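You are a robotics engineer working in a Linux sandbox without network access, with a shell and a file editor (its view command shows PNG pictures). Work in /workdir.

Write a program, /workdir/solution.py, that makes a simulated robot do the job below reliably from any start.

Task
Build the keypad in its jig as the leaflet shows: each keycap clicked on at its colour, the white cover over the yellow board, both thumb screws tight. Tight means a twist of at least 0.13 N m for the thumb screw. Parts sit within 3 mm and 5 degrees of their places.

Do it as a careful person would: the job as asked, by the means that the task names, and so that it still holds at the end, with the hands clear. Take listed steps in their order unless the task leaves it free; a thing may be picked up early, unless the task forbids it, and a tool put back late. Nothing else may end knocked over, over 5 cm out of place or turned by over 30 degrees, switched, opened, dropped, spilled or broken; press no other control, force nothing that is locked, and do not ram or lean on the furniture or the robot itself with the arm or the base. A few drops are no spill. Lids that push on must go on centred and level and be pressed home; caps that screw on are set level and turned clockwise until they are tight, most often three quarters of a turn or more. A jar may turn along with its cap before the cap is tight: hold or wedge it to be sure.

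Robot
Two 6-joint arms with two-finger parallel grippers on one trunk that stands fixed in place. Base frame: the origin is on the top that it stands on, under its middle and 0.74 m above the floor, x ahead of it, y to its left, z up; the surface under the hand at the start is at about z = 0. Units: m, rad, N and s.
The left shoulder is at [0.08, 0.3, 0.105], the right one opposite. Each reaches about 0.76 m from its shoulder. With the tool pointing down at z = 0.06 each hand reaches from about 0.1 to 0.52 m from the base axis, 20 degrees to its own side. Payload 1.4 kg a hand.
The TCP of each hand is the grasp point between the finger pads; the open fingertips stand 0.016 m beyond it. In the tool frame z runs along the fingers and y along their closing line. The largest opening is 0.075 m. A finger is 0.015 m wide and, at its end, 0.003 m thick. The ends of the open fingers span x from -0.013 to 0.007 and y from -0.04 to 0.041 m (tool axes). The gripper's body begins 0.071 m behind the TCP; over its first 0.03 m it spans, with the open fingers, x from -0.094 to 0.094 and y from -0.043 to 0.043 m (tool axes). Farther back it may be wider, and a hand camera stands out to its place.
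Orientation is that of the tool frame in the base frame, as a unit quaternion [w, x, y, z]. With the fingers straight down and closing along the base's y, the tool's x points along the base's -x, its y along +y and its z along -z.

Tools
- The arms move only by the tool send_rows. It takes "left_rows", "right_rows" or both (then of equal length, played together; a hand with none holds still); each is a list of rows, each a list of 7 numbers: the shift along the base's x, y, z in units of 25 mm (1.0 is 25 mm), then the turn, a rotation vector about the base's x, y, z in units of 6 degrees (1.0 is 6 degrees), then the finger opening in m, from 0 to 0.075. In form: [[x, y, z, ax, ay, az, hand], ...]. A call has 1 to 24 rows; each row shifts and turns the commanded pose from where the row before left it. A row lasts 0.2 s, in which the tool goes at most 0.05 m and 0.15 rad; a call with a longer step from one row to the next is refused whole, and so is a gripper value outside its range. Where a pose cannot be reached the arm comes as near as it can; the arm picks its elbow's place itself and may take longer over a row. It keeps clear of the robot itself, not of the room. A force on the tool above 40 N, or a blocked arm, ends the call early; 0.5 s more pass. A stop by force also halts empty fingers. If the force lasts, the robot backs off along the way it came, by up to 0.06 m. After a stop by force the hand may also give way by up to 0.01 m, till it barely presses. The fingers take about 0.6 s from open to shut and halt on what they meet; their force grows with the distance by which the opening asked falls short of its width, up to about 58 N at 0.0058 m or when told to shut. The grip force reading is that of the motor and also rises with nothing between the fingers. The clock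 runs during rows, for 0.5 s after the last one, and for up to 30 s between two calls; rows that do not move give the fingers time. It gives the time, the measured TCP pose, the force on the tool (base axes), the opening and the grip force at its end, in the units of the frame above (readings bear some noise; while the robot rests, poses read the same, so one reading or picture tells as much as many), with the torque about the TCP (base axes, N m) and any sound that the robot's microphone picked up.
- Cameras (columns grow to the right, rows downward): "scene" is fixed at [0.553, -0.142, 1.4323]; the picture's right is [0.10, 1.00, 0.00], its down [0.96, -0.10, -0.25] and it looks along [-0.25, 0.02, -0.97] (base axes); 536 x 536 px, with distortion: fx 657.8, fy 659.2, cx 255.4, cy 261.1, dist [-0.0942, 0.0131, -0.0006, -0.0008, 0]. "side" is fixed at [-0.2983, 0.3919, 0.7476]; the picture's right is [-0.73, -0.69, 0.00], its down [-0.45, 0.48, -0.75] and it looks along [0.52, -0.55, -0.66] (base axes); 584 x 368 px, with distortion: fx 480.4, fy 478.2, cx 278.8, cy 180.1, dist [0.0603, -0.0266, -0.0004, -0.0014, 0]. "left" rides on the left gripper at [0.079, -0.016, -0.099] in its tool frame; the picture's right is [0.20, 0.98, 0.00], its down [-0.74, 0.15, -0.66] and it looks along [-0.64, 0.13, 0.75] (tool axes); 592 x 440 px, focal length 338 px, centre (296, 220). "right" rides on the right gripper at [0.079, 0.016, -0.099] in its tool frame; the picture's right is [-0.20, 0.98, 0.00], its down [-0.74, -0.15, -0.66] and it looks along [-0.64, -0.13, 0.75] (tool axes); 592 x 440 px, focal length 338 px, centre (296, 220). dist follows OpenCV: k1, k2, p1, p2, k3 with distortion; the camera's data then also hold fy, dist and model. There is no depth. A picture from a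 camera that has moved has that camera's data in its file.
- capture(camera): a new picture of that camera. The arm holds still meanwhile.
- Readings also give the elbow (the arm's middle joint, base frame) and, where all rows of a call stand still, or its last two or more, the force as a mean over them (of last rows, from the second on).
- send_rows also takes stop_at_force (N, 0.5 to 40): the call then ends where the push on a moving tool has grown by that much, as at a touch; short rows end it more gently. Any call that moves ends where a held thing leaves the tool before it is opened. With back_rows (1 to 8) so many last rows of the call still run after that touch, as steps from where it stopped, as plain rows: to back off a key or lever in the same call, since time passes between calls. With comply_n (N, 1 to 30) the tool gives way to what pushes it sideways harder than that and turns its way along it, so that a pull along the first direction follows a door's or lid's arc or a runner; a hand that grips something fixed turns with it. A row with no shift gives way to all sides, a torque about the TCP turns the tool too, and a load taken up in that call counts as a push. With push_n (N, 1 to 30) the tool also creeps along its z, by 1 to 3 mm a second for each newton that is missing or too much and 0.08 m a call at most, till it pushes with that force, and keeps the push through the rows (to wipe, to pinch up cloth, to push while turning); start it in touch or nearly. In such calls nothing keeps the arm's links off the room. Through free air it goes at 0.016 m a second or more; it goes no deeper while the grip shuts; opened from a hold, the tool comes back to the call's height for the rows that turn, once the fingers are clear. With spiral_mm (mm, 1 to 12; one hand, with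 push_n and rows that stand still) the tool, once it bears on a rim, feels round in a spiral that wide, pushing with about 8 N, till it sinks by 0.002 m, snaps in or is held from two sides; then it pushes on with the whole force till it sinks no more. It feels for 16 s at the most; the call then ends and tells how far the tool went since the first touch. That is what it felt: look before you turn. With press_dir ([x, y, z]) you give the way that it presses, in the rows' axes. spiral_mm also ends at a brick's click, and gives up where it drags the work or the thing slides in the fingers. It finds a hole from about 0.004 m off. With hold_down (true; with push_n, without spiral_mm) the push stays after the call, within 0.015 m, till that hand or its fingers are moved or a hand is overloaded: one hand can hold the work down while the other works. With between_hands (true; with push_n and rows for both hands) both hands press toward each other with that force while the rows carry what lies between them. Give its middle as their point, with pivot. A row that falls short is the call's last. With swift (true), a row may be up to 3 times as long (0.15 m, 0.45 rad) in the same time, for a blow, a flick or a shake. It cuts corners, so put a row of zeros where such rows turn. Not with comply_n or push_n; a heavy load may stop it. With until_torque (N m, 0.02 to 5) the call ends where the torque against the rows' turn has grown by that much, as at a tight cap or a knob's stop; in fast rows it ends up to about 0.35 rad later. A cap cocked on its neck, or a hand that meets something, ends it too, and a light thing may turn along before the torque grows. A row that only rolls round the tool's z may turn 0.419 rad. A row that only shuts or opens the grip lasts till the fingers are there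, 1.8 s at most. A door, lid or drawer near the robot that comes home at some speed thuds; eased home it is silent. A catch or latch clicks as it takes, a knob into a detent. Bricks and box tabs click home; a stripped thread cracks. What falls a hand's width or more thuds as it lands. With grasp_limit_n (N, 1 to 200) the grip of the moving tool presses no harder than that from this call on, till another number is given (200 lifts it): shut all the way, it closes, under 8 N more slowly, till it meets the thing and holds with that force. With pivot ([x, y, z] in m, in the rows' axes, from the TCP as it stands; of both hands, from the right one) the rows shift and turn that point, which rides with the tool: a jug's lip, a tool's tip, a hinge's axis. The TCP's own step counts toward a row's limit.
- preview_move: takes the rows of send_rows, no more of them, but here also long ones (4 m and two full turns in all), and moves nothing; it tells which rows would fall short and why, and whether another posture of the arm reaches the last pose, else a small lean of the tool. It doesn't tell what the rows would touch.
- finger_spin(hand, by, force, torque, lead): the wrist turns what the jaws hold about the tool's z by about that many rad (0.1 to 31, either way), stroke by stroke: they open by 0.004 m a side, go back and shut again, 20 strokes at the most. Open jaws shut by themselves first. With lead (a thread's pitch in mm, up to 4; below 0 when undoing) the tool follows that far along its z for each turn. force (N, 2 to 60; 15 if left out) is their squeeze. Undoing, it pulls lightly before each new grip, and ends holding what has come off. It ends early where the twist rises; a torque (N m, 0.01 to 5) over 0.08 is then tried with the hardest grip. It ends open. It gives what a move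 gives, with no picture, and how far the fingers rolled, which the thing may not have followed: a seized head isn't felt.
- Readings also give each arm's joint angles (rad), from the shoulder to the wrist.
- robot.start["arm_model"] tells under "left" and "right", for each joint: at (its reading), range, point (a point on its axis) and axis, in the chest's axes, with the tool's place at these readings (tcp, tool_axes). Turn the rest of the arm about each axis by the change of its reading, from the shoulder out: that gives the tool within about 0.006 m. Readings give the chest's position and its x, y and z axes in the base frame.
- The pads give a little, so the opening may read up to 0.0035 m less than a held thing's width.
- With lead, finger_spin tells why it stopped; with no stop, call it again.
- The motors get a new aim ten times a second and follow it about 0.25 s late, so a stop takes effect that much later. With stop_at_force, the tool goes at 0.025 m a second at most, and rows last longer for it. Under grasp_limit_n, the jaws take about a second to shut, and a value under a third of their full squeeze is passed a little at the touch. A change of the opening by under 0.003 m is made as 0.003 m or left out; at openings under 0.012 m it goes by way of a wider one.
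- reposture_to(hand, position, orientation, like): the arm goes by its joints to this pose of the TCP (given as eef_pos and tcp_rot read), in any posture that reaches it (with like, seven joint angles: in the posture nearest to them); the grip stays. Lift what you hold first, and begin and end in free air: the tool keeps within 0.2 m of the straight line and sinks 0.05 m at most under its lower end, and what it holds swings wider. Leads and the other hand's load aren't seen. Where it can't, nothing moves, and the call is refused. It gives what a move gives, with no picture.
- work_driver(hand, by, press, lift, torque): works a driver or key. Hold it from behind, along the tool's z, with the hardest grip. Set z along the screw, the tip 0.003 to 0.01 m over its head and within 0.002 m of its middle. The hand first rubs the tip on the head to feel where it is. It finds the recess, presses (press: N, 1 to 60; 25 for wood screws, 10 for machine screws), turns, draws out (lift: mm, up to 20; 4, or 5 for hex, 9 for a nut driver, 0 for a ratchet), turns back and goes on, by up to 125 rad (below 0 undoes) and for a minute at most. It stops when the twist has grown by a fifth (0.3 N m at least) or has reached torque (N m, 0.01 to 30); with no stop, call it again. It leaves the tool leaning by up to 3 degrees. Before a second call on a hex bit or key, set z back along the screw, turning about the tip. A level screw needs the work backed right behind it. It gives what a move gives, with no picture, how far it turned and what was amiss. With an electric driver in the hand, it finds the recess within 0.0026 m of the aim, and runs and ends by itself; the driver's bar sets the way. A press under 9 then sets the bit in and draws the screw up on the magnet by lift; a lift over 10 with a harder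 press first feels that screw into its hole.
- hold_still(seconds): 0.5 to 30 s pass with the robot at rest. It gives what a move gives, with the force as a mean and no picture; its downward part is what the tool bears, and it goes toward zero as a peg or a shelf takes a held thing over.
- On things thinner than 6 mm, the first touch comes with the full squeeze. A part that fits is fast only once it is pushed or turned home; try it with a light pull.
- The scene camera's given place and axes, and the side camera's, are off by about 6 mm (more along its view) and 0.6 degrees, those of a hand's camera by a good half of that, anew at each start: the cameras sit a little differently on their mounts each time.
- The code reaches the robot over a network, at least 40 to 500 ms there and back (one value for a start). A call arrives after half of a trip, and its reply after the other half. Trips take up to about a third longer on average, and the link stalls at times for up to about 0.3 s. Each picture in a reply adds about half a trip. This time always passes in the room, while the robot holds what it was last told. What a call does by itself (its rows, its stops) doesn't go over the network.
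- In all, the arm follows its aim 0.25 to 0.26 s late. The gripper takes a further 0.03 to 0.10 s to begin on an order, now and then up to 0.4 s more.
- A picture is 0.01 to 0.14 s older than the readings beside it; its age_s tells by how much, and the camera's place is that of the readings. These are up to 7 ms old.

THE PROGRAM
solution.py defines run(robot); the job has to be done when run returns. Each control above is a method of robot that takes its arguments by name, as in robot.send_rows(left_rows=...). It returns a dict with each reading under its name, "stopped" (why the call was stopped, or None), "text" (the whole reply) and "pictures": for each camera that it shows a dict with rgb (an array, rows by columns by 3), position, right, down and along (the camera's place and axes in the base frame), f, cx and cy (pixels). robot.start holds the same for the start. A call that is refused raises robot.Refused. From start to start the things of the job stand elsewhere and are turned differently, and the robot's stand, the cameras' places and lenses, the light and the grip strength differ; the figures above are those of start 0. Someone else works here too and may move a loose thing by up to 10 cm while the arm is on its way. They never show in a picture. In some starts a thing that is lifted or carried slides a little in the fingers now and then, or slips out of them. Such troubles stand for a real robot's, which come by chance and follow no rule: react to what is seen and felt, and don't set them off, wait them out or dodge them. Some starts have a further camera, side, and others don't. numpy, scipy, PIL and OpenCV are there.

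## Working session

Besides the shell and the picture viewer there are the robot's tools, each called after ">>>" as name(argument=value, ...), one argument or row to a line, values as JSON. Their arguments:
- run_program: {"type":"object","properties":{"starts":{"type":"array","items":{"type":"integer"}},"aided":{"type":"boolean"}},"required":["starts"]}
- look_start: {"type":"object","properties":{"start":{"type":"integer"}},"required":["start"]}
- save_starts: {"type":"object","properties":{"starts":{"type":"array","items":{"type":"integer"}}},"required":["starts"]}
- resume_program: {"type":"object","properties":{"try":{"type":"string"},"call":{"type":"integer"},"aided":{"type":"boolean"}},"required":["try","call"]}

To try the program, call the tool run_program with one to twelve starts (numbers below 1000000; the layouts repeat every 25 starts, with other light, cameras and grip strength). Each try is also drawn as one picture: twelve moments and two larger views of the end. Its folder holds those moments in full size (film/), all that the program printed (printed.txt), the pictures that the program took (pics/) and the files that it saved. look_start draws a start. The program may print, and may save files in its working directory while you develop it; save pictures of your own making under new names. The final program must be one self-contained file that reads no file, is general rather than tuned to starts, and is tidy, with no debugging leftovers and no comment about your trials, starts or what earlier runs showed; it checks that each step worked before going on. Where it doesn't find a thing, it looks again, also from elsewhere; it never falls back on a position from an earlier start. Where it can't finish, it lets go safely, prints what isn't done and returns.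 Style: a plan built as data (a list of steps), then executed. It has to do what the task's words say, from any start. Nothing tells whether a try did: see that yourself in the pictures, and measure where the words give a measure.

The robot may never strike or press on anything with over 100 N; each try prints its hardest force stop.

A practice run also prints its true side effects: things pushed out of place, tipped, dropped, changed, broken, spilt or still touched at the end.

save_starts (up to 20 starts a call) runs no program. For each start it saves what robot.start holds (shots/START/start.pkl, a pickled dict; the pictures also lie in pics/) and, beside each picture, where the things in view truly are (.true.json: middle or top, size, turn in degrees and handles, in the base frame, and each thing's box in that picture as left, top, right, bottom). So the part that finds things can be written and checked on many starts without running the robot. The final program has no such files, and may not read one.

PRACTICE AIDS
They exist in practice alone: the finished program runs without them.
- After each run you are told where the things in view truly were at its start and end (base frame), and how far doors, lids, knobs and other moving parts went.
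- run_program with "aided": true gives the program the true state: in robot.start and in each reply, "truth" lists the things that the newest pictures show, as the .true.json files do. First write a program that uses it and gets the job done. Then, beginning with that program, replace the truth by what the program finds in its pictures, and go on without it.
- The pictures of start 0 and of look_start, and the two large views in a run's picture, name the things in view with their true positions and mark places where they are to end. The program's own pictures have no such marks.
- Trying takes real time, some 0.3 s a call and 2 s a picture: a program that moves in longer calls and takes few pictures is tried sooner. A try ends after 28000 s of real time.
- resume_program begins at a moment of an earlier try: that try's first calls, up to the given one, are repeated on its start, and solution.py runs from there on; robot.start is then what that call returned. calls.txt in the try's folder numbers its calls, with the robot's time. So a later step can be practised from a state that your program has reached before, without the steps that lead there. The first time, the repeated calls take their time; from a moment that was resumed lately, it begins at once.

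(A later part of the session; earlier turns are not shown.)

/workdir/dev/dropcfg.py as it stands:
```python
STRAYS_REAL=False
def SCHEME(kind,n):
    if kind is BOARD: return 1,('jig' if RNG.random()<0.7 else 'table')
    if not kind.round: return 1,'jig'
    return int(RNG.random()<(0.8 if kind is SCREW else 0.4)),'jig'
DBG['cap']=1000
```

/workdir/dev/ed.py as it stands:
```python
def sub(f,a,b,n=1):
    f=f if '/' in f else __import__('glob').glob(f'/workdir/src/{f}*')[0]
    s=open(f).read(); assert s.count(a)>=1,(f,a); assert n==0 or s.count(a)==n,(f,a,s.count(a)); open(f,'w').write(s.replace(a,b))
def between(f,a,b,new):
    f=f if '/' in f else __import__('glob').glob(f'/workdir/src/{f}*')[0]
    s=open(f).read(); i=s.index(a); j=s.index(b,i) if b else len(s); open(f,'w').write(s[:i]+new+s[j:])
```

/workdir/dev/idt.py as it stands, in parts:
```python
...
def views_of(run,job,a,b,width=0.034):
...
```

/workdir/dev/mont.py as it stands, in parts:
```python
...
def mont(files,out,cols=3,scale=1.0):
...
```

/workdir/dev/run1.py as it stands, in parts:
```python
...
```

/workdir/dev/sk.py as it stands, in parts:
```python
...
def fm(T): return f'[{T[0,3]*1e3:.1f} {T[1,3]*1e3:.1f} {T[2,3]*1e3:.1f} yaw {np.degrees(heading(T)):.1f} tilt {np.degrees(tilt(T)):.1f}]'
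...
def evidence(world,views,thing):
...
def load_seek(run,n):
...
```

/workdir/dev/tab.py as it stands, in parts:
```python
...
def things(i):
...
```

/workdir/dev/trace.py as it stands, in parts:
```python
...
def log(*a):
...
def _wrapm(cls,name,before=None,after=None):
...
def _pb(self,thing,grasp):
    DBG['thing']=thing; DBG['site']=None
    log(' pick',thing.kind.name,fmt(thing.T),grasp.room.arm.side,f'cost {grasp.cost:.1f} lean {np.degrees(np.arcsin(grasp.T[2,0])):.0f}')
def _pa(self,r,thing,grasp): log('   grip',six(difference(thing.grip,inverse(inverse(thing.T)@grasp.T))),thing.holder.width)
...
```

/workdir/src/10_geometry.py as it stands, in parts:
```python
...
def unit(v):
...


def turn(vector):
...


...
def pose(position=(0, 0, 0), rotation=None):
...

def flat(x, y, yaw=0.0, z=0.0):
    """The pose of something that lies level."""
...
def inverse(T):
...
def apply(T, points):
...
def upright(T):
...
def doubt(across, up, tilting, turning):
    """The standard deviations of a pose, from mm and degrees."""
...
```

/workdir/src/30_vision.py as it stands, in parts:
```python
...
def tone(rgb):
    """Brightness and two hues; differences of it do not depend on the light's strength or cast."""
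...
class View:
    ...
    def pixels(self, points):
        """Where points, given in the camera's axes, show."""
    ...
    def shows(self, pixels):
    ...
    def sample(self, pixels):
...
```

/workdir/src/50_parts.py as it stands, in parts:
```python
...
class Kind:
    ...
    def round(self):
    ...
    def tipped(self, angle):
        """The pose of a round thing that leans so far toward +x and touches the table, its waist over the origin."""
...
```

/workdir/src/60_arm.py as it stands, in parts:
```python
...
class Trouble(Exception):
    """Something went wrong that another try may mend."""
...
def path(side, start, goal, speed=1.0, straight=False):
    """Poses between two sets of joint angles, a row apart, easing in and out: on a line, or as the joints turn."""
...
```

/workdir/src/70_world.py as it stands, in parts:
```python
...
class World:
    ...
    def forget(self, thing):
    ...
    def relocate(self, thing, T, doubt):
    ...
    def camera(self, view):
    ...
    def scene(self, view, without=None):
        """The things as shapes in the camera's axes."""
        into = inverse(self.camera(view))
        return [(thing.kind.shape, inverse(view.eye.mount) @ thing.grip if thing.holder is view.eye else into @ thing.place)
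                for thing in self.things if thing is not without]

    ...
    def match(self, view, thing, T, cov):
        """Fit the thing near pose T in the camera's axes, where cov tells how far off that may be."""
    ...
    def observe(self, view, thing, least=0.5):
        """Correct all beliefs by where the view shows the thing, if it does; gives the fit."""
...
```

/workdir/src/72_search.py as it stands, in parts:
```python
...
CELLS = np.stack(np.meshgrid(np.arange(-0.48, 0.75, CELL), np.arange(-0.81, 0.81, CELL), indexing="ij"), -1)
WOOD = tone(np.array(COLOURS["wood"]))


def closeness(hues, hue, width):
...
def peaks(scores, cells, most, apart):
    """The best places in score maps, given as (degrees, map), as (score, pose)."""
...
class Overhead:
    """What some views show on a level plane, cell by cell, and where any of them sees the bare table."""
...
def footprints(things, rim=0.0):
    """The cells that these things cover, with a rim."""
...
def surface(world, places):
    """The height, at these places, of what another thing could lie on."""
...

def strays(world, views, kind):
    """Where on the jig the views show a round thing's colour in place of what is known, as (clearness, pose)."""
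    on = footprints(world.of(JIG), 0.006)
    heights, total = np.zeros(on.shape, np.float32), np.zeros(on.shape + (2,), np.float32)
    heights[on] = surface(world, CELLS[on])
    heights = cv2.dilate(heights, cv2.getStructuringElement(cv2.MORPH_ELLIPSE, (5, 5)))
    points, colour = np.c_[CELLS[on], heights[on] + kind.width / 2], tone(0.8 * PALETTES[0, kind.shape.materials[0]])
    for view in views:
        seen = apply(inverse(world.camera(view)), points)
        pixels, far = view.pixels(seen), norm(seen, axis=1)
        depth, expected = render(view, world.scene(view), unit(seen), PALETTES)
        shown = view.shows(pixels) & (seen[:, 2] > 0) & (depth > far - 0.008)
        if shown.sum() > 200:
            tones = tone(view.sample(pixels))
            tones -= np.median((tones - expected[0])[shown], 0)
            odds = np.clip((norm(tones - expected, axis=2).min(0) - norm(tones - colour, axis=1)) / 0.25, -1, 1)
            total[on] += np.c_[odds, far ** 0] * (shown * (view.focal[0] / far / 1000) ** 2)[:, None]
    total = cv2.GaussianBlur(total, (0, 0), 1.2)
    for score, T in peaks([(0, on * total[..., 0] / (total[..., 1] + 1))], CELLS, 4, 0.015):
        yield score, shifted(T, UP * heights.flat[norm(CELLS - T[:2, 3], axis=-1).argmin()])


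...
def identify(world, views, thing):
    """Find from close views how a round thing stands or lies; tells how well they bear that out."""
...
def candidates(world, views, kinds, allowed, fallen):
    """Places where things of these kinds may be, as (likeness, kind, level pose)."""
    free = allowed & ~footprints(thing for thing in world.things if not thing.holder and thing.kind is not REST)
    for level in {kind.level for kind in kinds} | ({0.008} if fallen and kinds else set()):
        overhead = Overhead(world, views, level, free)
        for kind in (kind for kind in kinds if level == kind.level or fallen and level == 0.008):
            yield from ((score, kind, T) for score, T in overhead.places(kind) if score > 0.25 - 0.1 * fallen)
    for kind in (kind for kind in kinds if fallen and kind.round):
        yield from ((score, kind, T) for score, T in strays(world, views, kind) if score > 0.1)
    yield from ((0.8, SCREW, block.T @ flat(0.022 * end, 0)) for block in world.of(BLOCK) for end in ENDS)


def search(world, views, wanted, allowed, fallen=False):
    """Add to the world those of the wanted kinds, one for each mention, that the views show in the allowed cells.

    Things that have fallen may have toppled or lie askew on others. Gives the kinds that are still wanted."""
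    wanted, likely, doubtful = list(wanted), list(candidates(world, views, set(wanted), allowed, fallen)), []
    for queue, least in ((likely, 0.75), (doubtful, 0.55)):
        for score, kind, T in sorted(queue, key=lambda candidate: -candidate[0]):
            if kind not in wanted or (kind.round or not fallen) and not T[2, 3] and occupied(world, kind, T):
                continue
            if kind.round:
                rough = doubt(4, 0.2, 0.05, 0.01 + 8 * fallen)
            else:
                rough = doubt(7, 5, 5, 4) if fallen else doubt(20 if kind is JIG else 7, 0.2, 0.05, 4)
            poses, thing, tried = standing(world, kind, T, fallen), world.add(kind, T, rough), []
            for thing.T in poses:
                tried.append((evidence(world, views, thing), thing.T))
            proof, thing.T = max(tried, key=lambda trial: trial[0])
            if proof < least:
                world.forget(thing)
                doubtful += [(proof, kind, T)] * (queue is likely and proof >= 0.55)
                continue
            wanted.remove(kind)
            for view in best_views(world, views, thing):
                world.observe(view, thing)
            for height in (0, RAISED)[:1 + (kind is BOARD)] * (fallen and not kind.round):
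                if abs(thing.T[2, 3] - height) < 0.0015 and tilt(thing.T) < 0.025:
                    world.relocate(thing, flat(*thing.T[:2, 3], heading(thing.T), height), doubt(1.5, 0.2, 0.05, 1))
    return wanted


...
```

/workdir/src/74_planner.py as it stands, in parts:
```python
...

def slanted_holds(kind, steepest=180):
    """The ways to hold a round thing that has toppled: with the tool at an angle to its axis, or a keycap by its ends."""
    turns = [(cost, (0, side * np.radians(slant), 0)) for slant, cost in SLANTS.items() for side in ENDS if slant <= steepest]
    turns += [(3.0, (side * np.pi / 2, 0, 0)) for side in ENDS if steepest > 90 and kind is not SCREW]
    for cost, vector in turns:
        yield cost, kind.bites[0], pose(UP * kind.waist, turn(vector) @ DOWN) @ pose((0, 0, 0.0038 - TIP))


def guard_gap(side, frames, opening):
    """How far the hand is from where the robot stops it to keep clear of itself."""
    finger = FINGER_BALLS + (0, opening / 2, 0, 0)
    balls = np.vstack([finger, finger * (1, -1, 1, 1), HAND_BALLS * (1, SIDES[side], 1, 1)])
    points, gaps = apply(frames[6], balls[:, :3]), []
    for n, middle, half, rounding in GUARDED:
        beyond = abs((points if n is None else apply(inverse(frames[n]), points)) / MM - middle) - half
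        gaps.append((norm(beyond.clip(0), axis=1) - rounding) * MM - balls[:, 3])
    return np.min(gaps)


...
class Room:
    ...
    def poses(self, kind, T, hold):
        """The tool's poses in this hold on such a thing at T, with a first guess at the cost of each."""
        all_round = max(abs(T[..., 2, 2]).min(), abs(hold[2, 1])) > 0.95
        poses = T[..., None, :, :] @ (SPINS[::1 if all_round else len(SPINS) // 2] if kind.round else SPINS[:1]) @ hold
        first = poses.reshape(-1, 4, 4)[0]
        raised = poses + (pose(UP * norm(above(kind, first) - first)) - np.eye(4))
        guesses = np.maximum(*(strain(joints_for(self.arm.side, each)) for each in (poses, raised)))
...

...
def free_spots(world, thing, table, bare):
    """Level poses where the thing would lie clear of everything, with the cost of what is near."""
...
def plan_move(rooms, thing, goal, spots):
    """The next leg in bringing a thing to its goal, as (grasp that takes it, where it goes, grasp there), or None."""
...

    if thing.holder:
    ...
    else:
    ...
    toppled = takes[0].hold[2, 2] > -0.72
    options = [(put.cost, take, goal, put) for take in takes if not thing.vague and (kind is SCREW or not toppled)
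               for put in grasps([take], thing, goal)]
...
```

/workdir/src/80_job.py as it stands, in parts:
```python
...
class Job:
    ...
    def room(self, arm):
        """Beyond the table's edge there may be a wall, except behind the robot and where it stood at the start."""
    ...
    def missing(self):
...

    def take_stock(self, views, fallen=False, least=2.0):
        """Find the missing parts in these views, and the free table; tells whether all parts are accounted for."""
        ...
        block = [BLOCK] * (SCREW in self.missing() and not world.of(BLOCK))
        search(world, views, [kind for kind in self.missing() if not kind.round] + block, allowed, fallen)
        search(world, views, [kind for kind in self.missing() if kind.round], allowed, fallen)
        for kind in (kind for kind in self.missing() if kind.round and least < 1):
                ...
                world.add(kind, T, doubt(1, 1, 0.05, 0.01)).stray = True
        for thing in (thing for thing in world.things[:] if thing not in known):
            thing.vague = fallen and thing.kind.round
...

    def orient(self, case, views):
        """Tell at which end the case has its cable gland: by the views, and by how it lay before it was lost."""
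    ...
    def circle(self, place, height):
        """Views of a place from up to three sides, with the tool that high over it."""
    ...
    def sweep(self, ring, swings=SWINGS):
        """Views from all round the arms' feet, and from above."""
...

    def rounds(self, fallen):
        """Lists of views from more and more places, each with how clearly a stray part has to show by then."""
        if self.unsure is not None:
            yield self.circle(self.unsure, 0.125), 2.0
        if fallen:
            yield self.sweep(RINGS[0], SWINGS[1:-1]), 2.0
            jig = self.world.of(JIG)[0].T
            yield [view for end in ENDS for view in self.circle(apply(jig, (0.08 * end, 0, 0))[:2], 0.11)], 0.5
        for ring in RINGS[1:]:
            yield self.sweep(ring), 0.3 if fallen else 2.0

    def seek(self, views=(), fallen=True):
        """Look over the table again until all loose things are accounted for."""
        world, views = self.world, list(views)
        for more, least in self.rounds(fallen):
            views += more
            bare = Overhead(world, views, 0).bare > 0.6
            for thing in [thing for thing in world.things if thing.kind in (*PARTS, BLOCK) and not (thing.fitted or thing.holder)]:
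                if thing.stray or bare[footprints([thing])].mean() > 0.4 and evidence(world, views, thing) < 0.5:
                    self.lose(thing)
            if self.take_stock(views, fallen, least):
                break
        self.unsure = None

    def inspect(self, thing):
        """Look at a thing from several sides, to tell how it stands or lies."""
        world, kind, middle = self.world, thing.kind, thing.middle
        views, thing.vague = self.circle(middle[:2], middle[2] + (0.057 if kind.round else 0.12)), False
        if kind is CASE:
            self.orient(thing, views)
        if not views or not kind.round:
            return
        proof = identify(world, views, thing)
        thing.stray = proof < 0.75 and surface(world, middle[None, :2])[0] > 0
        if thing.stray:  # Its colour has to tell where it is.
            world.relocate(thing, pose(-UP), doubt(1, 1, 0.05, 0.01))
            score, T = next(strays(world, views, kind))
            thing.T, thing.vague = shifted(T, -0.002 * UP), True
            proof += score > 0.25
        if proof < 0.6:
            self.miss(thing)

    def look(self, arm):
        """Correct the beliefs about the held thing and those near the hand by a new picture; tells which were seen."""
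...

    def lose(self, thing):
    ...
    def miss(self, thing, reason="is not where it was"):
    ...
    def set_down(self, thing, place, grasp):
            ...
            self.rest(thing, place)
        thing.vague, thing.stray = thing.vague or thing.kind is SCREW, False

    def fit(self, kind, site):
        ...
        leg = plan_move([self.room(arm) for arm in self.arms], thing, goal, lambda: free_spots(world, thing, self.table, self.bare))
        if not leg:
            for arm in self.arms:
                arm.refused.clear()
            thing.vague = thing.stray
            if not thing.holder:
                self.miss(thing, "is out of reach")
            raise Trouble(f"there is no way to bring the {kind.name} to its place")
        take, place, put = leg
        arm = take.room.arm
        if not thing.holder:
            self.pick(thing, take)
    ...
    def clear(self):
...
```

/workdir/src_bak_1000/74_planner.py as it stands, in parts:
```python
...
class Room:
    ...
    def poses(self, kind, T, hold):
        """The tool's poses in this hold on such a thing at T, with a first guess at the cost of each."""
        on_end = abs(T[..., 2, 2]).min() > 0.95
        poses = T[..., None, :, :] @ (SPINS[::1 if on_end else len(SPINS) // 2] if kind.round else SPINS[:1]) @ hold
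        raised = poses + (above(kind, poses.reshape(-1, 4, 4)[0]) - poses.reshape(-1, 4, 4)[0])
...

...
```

View /tmp/v.png

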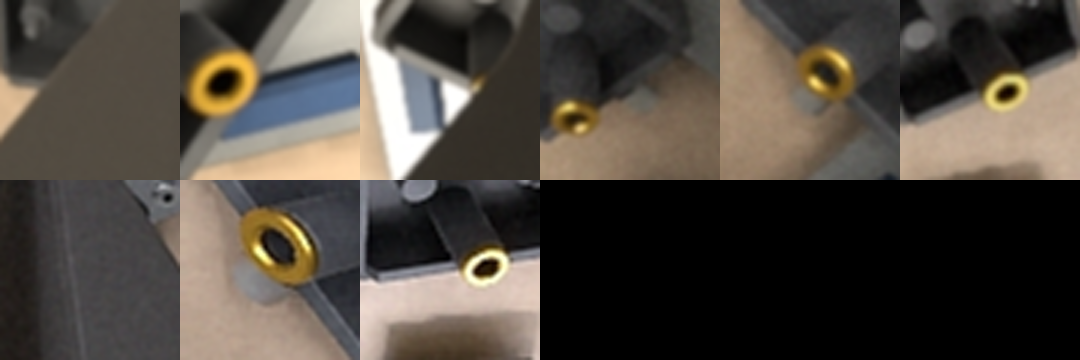

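```bash
cd /workdir/dev; cat > _e.py <<'E'
from ed import *
between('74','def slanted_holds(','def guard_gap','''def slanted_holds(kind, steepest=180):
    """The ways to hold a round thing that has toppled: the tool is at an angle to its axis."""
    for (slant, cost), side in product(SLANTS.items(), ENDS):
        if slant <= steepest:
            tips = pose(UP * kind.waist, turn((0, side * np.radians(slant), 0)) @ DOWN)
            yield cost, kind.bites[0], tips @ pose((0, 0, 0.0038 - TIP))


''')
sub('74','''        all_round = max(abs(T[..., 2, 2]).min(), abs(hold[2, 1])) > 0.95
''','''        on_end = abs(T[..., 2, 2]).min() > 0.95
''')
sub('74','if all_round else','if on_end else')
sub('74','if not thing.vague and (kind is SCREW or not toppled)','if not (thing.vague or thing.stray or toppled and kind is not SCREW)')
sub('72','def search(world, views, wanted, allowed, fallen=False):','def search(world, views, wanted, allowed, fallen=False, least=FAINT):')
sub('72','for queue, least in ((likely, 0.75), (doubtful, 0.55)):','for queue, needed in ((likely, CLEAR), (doubtful, least)):')
sub('72','if proof < least:','if proof < needed:')
sub('72','(queue is likely and proof >= 0.55)','(queue is likely and proof >= least)')
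sub('72','''WOOD = tone(np.array(COLOURS["wood"]))
''','''WOOD = tone(np.array(COLOURS["wood"]))
CLEAR, FAINT = 0.75, 0.55  # Shares of a thing's edges that show it beyond doubt, and just well enough to go and see.
''')
sub('80','def take_stock(self, views, fallen=False, least=2.0):','def take_stock(self, views, fallen=False, least=FAINT):')
sub('80','+ block, allowed, fallen)','+ block, allowed, fallen, least)')
between('80','        search(world, views, [kind for kind in self.missing() if kind.round]','        for thing in (thing for thing in world.things[:]','''        unseen = search(world, views, [kind for kind in self.missing() if kind.round], allowed, fallen, least)
        for kind in unseen * (fallen and least < CLEAR):
            clearness, T = next(strays(world, views, kind))
            if clearness > 0.25:
                world.add(kind, T, doubt(1, 1, 0.05, 0.01))
''')
between('80','    def rounds(self','    def look(self','''    def rounds(self, fallen):
        """Lists of views from more and more places, each with how well a part has to show by then."""
        if self.unsure is not None:
            yield self.circle(self.unsure, 0.125), CLEAR
        if fallen:
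            yield self.sweep(RINGS[0], SWINGS[1:-1]), CLEAR
            jig = self.world.of(JIG)[0].T
            yield [view for end in ENDS for view in self.circle(apply(jig, (0.08 * end, 0, 0))[:2], 0.11)], FAINT
        for ring in RINGS[1:]:
            yield self.sweep(ring), FAINT

    def seek(self, views=(), fallen=True):
        """Look over the table again until all loose things are accounted for."""
        world, views = self.world, list(views)
        for more, least in self.rounds(fallen):
            views += more
            bare, place = Overhead(world, views, 0).bare > 0.6, self.unsure
            for thing in [thing for thing in world.things if thing.kind in (*PARTS, BLOCK) and not (thing.fitted or thing.holder)]:
                near = place is None or norm(thing.middle[:2] - place) < 0.18
                if thing.stray or near and bare[footprints([thing])].mean() > 0.4 and evidence(world, views, thing) < 0.5:
                    self.lose(thing)
            self.unsure = None
            if self.take_stock(views, fallen, least):
                break

    def inspect(self, thing):
        """Look at a thing from several sides, to tell how it stands or lies."""
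        world, kind, middle = self.world, thing.kind, thing.middle
        views, thing.vague = self.circle(middle[:2], middle[2] + (0.057 if kind.round else 0.12)), False
        if kind is CASE:
            self.orient(thing, views)
        proof = identify(world, views, thing) if views and kind.round else 1.0
        if proof < CLEAR and surface(world, middle[None, :2])[0] > 0:
            thing.stray = True
            clearness, T = next(strays(world, views, kind))
            if clearness > 0.25:
                return self.take_as_stray(thing, apply(T, UP * kind.width / 2))
        if proof < 0.6:
            self.miss(thing)
        thing.stray = False

    def take_as_stray(self, thing, middle):
        """Have a round thing gripped by its middle, however it lies, and brought to where it can be seen to."""
        self.world.relocate(thing, pose(middle - UP * (thing.kind.waist + 0.002)), doubt(1, 1, 0.05, 0.01))
        thing.stray = True

''')
sub('70','for thing in self.things if thing is not without]','for thing in self.things if thing is not without and not thing.stray]')
sub('80','thing.vague, thing.stray = thing.vague or thing.kind is SCREW, False','thing.vague, thing.stray = thing.vague or thing.stray or thing.kind is SCREW, False')
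between('80','        if not leg:\n','        take, place, put = leg','''        if not leg:
            for arm in self.arms:
                arm.refused.clear()
            thing.vague = False
            if kind.round and not (thing.holder or thing.stray or upright(thing.T)):
                self.take_as_stray(thing, thing.middle)
            elif not thing.holder:
                self.miss(thing, "is out of reach")
            raise Trouble(f"there is no way to bring the {kind.name} to its place")
''')
E
python3 _e.py; cat > /tmp/a.py <<'E'
exec(open('/workdir/dev/sk.py').read())
for run,n in (('037_start143',239),('037_start143',283),('037_start107',327),('037_start107',225),('037_start103',110)):
    job,views,least,truths=load_seek(run,n); w=job.world; print(run,n,len(views))
    print('  none:',[(k.name[:5],round(next(strays(w,views,k))[0],2)) for k in [*CAPS.values(),SCREW]])
    for t in [t for t in w.things if t.fitted and t.kind.round]:
        t.stray=True; t.fitted=False; s,T=next(strays(w,views,t.kind)); print('   ',t.kind.name[:5],round(s,2),(T[:3,3]-t.T[:3,3])*1e3,end=''); t.stray=False; t.fitted=True
    print()
job,views,least,truths=load_seek('037_start107',327); w=job.world
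K=CAPS['orange']; t=w.add(K,flat(0.4598,-0.3711,np.arctan2(.99,.11))@K.tipped(np.pi/2),doubt(1,1,1,1)); job.take_as_stray(t,t.middle)
for a in job.arms: a.refused.clear()
leg=plan_move([job.room(a) for a in job.arms],t,job.place(PLAN[11][2][1]),lambda: free_spots(w,t,job.table,job.bare)); print(leg and (leg[0].cost,leg[0].T[:3,2],fm(leg[1])))
E
python3 /tmp/a.py
```

```text
037_start143 239 3
  none: [('red k', 0.0), ('green', 0.53), ('blue ', 0.0), ('orang', 0.47), ('black', 0.67), ('thumb', 0.49)]
    red k 0.5 [ 1.29 -1.35  3.7 ]    red k 0.33 [-0.69 -1.26  3.84]    green 0.53 [  50.14 -107.51  -23.82]
037_start143 283 16
  none: [('red k', 0.0), ('green', 0.59), ('blue ', 0.0), ('orang', 0.3), ('black', 0.4), ('thumb', 0.29)]
    red k 0.57 [-1.71 -1.35  3.7 ]    red k 0.52 [-0.69 -1.26  3.84]    green 0.59 [  56.14 -110.51  -23.83]
037_start107 327 3
  none: [('red k', 0.0), ('green', 0.0), ('blue ', 0.0), ('orang', 0.55), ('black', 0.35), ('thumb', 0.3)]
    green 0.33 [-1.79 -2.2   3.68]    blue  0.17 [-1.42 -3.19  4.2 ]    orang 0.66 [ 2.   -3.71  4.54]    red k 0.45 [-3.09 -7.01  4.97]    blue  0.29 [3.67 3.53 4.81]    red k 0.41 [-2.1  -7.38  5.02]    green 0.31 [3.32 4.11 4.28]
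037_start107 225 3
  none: [('red k', 0.03), ('green', 0.0), ('blue ', 0.0), ('orang', 0.44), ('black', 0.38), ('thumb', 0.25)]
    green 0.32 [-1.79 -5.2   4.44]    red k 0.11 [ -3.09 -10.01  -0.12]    red k 0.03 [ 21.9  -10.38  16.04]
037_start103 110 3
  none: [('red k', 0.0), ('green', 0.0), ('blue ', 0.0), ('orang', 0.13), ('black', 0.13), ('thumb', 0.56)]

(np.float64(2.2060354749891236), array([ 0.,  0., -1.]), '[130.0 -570.0 0.0 yaw 0.0 tilt 0.0]')
```

```bash
cd /workdir/dev; cat > /tmp/a.py <<'E'
exec(open('/workdir/dev/sk.py').read())
ims=[]
for run,n in (('037_start143',239),('037_start107',225),('037_start103',110)):
    job,views,least,truths=load_seek(run,n); w=job.world
    for k in (CAPS['orange'],CAPS['black'],SCREW):
        s,T=next(strays(w,views,k)); print(k.name,round(s,2),apply(inverse(w.of(JIG)[0].T),T[:3,3])*1e3)
        for v in views:
            p=v.pixels(apply(inverse(w.camera(v))@T,(0,0,0.008)))
            im=cv2.resize(cv2.getRectSubPix(v.rgb[:,:,::-1].copy(),(60,60),(float(np.clip(p[0],0,591)),float(np.clip(p[1],0,439)))),None,fx=2,fy=2,interpolation=cv2.INTER_CUBIC)
            cv2.circle(im,(60,60),3,(255,0,255) if v.shows(p) else (0,0,0),-1); ims.append(im)
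mont(ims,'/tmp/v.png',9,1.0)
E
python3 /tmp/a.py
```

```text
orange keycap 0.47 [-59.94  -8.06  27.9 ]
black keycap 0.67 [63.3  24.04 27.88]
thumb screw 0.49 [-86.64  34.14  15.8 ]
orange keycap 0.44 [10.88 -2.31 27.9 ]
black keycap 0.38 [101.08 -16.08  10.51]
thumb screw 0.25 [-76.56  29.51  19.96]
orange keycap 0.13 [86.46 -4.28 27.65]
black keycap 0.13 [-105.47  -17.28   10.5 ]
thumb screw 0.56 [-75.41 -29.12  27.58]
```

View /tmp/v.png

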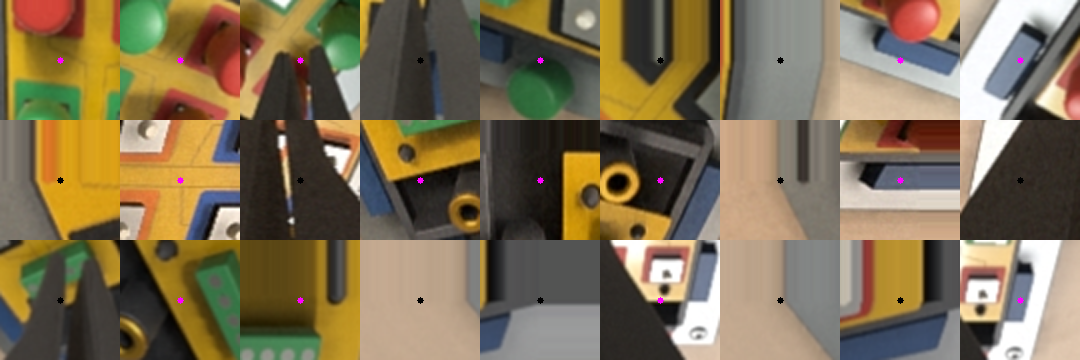

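```bash
cd /workdir/dev; cat > _e.py <<'E'
from ed import *
sub('72','''def strays(world, views, kind):
    """Where on the jig the views show a round thing's colour in place of what is known, as (clearness, pose)."""
    on = footprints(world.of(JIG), 0.006)
''','''def strays(world, views, kind, allowed):
    """Where on the jig the views show a round thing's colour in place of what is known, as (clearness, pose)."""
    on = footprints(world.of(JIG), 0.006)
''')
sub('72','unit(seen), PALETTES)','unit(seen), np.vstack([PALETTES, 0.5 * PALETTES[:1]]))')
sub('72','''norm(tones - colour, axis=1)) / 0.25, -1, 1)''','''norm(tones - colour, axis=1) - 0.06) / 0.2, -0.5, 1)''')
sub('72','peaks([(0, on * total[..., 0] / (total[..., 1] + 1))], CELLS, 4, 0.015)','peaks([(0, (on & allowed) * total[..., 0] / (total[..., 1] + 1))], CELLS, 4, 0.015)')
sub('72','strays(world, views, kind) if score > 0.1)','strays(world, views, kind, allowed) if score > 0.03)')
sub('80','''        for kind in unseen * (fallen and least < CLEAR):
            clearness, T = next(strays(world, views, kind))
            if clearness > 0.25:''','''        for kind in unseen * (least < FAINT):
            clearness, T = next(strays(world, views, kind, allowed))
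            if clearness > 0.15:''')
sub('80','''            yield self.sweep(ring), FAINT
''','''            yield self.sweep(ring), FAINT - 0.03 * (fallen and ring is RINGS[-1])
''')
sub('80','''            clearness, T = next(strays(world, views, kind))
            if clearness > 0.25:
                return''','''            clearness, T = next(strays(world, views, kind, norm(CELLS - middle[:2], axis=-1) < 0.012))
            if clearness > 0.2:
                return''')
E
python3 _e.py; cat > /tmp/a.py <<'E'
exec(open('/workdir/dev/sk.py').read())
for run,n in (('037_start143',239),('037_start143',283),('037_start107',327),('037_start107',225),('037_start103',110)):
    job,views,least,truths=load_seek(run,n); w=job.world; print(run,n,len(views))
    print('  none:',[(k.name[:5],round(next(strays(w,views,k,True))[0],2)) for k in [*CAPS.values(),SCREW]])
    for t in [t for t in w.things if t.fitted and t.kind.round]:
        t.stray=True; t.fitted=False; s,T=next(strays(w,views,t.kind,True)); print('   ',t.kind.name[:5],round(s,2),((T[:3,3]-t.T[:3,3])*1e3).round(),end=''); t.stray=False; t.fitted=True
    print()
# socket test on upright caps from pick views
import random
run='037_start103'; job=ck(run); w=job.world; vs=views_of(run,job,110,120)
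t=w.add(CAPS['red'],flat(0.4156,0.2368),doubt(4,.2,.05,.01)); w.things=[x for x in w.things if x is t or x.kind is not t.kind]; print(identify(w,vs,t),t.T[:3,2],t.middle)
for run in sorted(glob.glob('/workdir/runs/035*'))[:5]:
    run=os.path.basename(run); out=[]
    L=open(f'/workdir/runs/{run}/log.txt').read().split('\n'); job=ck(run); w=job.world
    for i,l in enumerate(L):
        m=re.match(r' *(\d+)  pick (\w+) keycap',l)
        if not m: continue
        l2=[x for x in L[i:] if 'look' in x][0]; c=int(l2.split()[0]); p=re.search(r'\[(\S+) (\S+) ',l2)
        v=views_of(run,job,c-1,c,0.031); t=w.add(CAPS[m[2]],flat(float(p[1])*MM,float(p[2])*MM),doubt(4,.2,.05,.01)); w.observe(v[0],t)
        top=flat(*t.T[:2,3],0,0.016); px=v[0].pixels(apply(inverse(w.camera(v[0]))@top,np.vstack([SLABS[:9]*(r,r,0) for r in (0.001,0.005)])))
        a,b=v[0].sample(px).sum(1).reshape(2,-1); out.append(f'{m[2][:3]}{a.min()/np.median(b):.2f}'); w.forget(t)
    print(*out)
E
python3 /tmp/a.py
```

```text
037_start143 239 3
  none: [('red k', 0.0), ('green', 0.46), ('blue ', 0.0), ('orang', 0.1), ('black', 0.21), ('thumb', 0.37)]
    red k 0.43 [ 1. -1.  4.]    red k 0.23 [-1. -1.  4.]    green 0.46 [  56. -111.  -24.]
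037_start143 283 16
  none: [('red k', 0.0), ('green', 0.54), ('blue ', 0.0), ('orang', 0.0), ('black', 0.0), ('thumb', 0.18)]
    red k 0.52 [ 1. -1.  4.]    red k 0.42 [2. 2. 4.]    green 0.54 [  59. -111.  -24.]
037_start107 327 3
  none: [('red k', 0.0), ('green', 0.0), ('blue ', 0.0), ('orang', 0.19), ('black', 0.06), ('thumb', 0.26)]
    green 0.13 [-2. -2.  4.]    blue  0.07 [5. 6. 4.]    orang 0.55 [-1. -1.  5.]    red k 0.31 [3. 2. 5.]    blue  0.32 [4. 4. 5.]    red k 0.26 [-2. -7.  5.]    green 0.31 [3. 4. 4.]
037_start107 225 3
  none: [('red k', 0.0), ('green', 0.0), ('blue ', 0.0), ('orang', 0.25), ('black', 0.0), ('thumb', 0.18)]
    green 0.13 [4. 7. 4.]    red k 0.01 [-0. -4.  5.]    red k 0.0 [-806. -748.  -32.]
037_start103 110 3
  none: [('red k', 0.0), ('green', 0.0), ('blue ', 0.0), ('orang', 0.11), ('black', 0.0), ('thumb', 0.55)]

0.868217054263566 [ 0.  0. -1.] [0.42 0.24 0.01]
red0.99 red0.99 gre0.97 gre0.98 blu0.97 blu0.98 blu0.98 ora0.98 ora0.98 bla0.97 bla0.98 bla0.98 bla0.98 bla0.98 bla0.98 bla0.98 bla0.98 bla0.98 bla0.98 bla0.98 bla0.98 bla0.98 bla0.98 bla0.98 bla0.98 bla0.98 bla0.98 bla0.98 bla0.98 bla0.98 bla0.98 bla0.98 bla0.98 bla0.98 bla0.98 bla0.98 bla0.98 bla0.98 bla0.98 bla0.98 bla0.98 bla0.98 bla0.98 bla0.98 bla0.98 bla0.98 bla0.97
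red0.96 red0.99 gre0.97 gre0.97 gre0.97 gre0.97 gre0.97 gre0.97 gre0.97 gre0.97 gre0.97 gre0.97 gre0.97 gre0.97 gre0.97 gre0.97 gre0.97 gre0.96 blu0.96 blu0.96 ora0.99 ora1.01 bla0.96 bla0.94
red1.00 red0.98 red1.00 gre0.99 gre0.99 blu0.99 blu0.98 ora0.98 ora0.99 bla0.96 bla0.95
red0.99 red0.98 gre0.98 gre0.96 blu0.98 blu1.00 ora0.99 ora0.98 bla0.93 bla0.98
red0.98 red0.96 gre0.97 gre0.97 blu0.96 blu0.98 ora0.99 ora0.98 bla0.95 bla0.85
```

```bash
cd /workdir; sed -i 's/STRAYS_REAL=False/STRAYS_REAL=True/; s/DBG\[.cap.\]=1000/DBG["cap"]=1100/; s/RNG.random()<0.7/RNG.random()<0.5/' dev/dropcfg.py; sed -i 's/least=2.0/least=FAINT/' dev/drop.py; sed -i "s/f'cost {grasp.cost:.1f} lean/f'bite {grasp.bite.width} cost {grasp.cost:.1f} lean/" dev/trace.py; cat >> dev/trace.py <<'E'
_wrapm(Arm,'grip',None,lambda s,r,o: o==0 and log('   shut',s.width))
E
(cd dev; python3 tp.py 1 18 5 2>&1 | tail -8 | cut -c1-250); dev/mk.sh dev/debug.py dev/trace.py dev/dropcfg.py dev/drop.py dev/run1.py
```

```text
1 15s case: L c2.7 l-10 o30>4.1 [3s] | NO black keycap | l11 | r11
18 15s green: R c4.3 l28>4.9 | r11 | r11
5 31s thumb: R c4.4 l-36>4.7 | l11 | l11
```

```bash
cd /workdir/dev; cat tp.py; ls worlds | head -3
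```

```text
import sys,time; sys.path.insert(0,'/workdir/dev')
from maps import *
class FA(Arm):
    def __init__(s,side,err): s.side,s.error,s.held,s.refused=side,err,None,[]; s.joints=s.parked=joints_for(side,pose_of(side,(0,.19,.15,np.pi,0,0)))
def f(T): return f'({T[0,3]*1e3:.0f},{T[1,3]*1e3:.0f},{np.degrees(heading(T)):.0f})'
def g(gr,T):
    h=inverse(T)@gr.T; tip=apply(h,(0,0,TIP))
    return f'{gr.room.arm.side[0].upper()} c{gr.cost:.1f} l{np.degrees(np.arcsin(gr.T[2,0])):.0f} o{tip[0]*1e3:.0f}'
for n in [int(a) for a in sys.argv[1:] if a.isdigit()]:
    th,err,bare,table=pickle.load(open(f'/workdir/dev/worlds/{n+25}.pkl','rb'))
    arms=[FA(h,err[h]) for h in SIDES]; w=World([])
    for name,T in th: w.add(KINDS[name],T,doubt(1,1,1,1))
    if w.of(BOARD): w.add(REST,shifted(w.of(BOARD)[0].T,-UP*0.013),doubt(1,1,1,1))
    walls=np.vstack([table,[(-.25,.3),(-.25,-.3)]])
    bare=cv2.morphologyEx(np.uint8(bare),cv2.MORPH_CLOSE,np.ones((3,3)))>0
    for a,o in (arms,arms[::-1]):
        for sw in range(50,-1,-10):
            a.parked=a.joints=joints_for(a.side,pose_of(a.side,(np.radians(sw)*SIDES[a.side],.19,.15,np.pi,0,0)))
            if Room(w,a,o,walls).gaps(a.parked,0.03).min()>0.012: break
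    steps=[(CASE,JIG,flat(0,0,0,.008)),(BOARD,CASE,flat(0,0,0,.018))]+[(CAPS[c],BOARD,flat(x*MM,y*MM,0,.0056)) for c,x,y in KEYS]+[(COVER,CASE,flat(0,0,0,.012))]+[(SCREW,COVER,flat(.106*e,0,0,.0165)) for e in ENDS]
    done=set(); out=[]; t0=time.time(); holes=[w.of(COVER)[0]] if w.of(COVER) else []
    for kind,base,at in steps:
        if not w.of(base): out.append('NO '+base.name); continue
        goal=w.of(base)[0].T@at; loose=[t for t in w.of(kind) if t not in done]
        if not loose: out.append('NO '+kind.name); continue
        t=min(loose,key=lambda t:norm(t.T[:3,3]-goal[:3,3])); s=kind.name[:5]+':'
        def spots():
            return free_spots(w,t,table,bare)
        for leg in range(3):
            t1=time.time()
            try: take,place,put=plan_move([Room(w,a,o,walls) for a,o in (arms,arms[::-1])],t,goal,spots)
            except TypeError as e: s+=' FAIL'+f(t.T); break
            s+=f' {g(take,t.T)}>{put.cost:.1f}'+('' if place is goal else f(place))+(f' [{time.time()-t1:.0f}s]' if time.time()-t1>3 else ''); 
            if not kind.round or 1:
                m=np.zeros(bare.shape,np.uint8); cv2.fillConvexPoly(m,cv2.convexHull(np.int32((apply(t.T,kind.shape.corners)[:,1::-1]-CELLS[0,0,::-1])/CELL)),1); bare|=cv2.dilate(m,np.ones((15,15)))>0
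            t.T=place
            if place is goal: break
        t.T=goal; done.add(t); ('v' in sys.argv or 'FAIL' in s or (leg and not kind.round) or leg>1 or put.cost>4 or (leg and kind is SCREW)) and out.append(s.replace(' l0','').replace(' l-0','').replace(' o0','').replace(' o-0',''))
    J=Job.__new__(Job); J.world,J.arms,J.table,J.bulk=w,arms,table,walls
    for t in w.of(SCREW):
        try: a,P=J.stroke_range(t,shifted(t.T,-UP*.0015)); out.append(f'{a.side[0]}{len(P)}')
        except Trouble: out.append('NOSTROKE')
    print(n,f'{time.time()-t0:.0f}s',' | '.join(out),flush=True)
25.pkl
26.pkl
27.pkl
```

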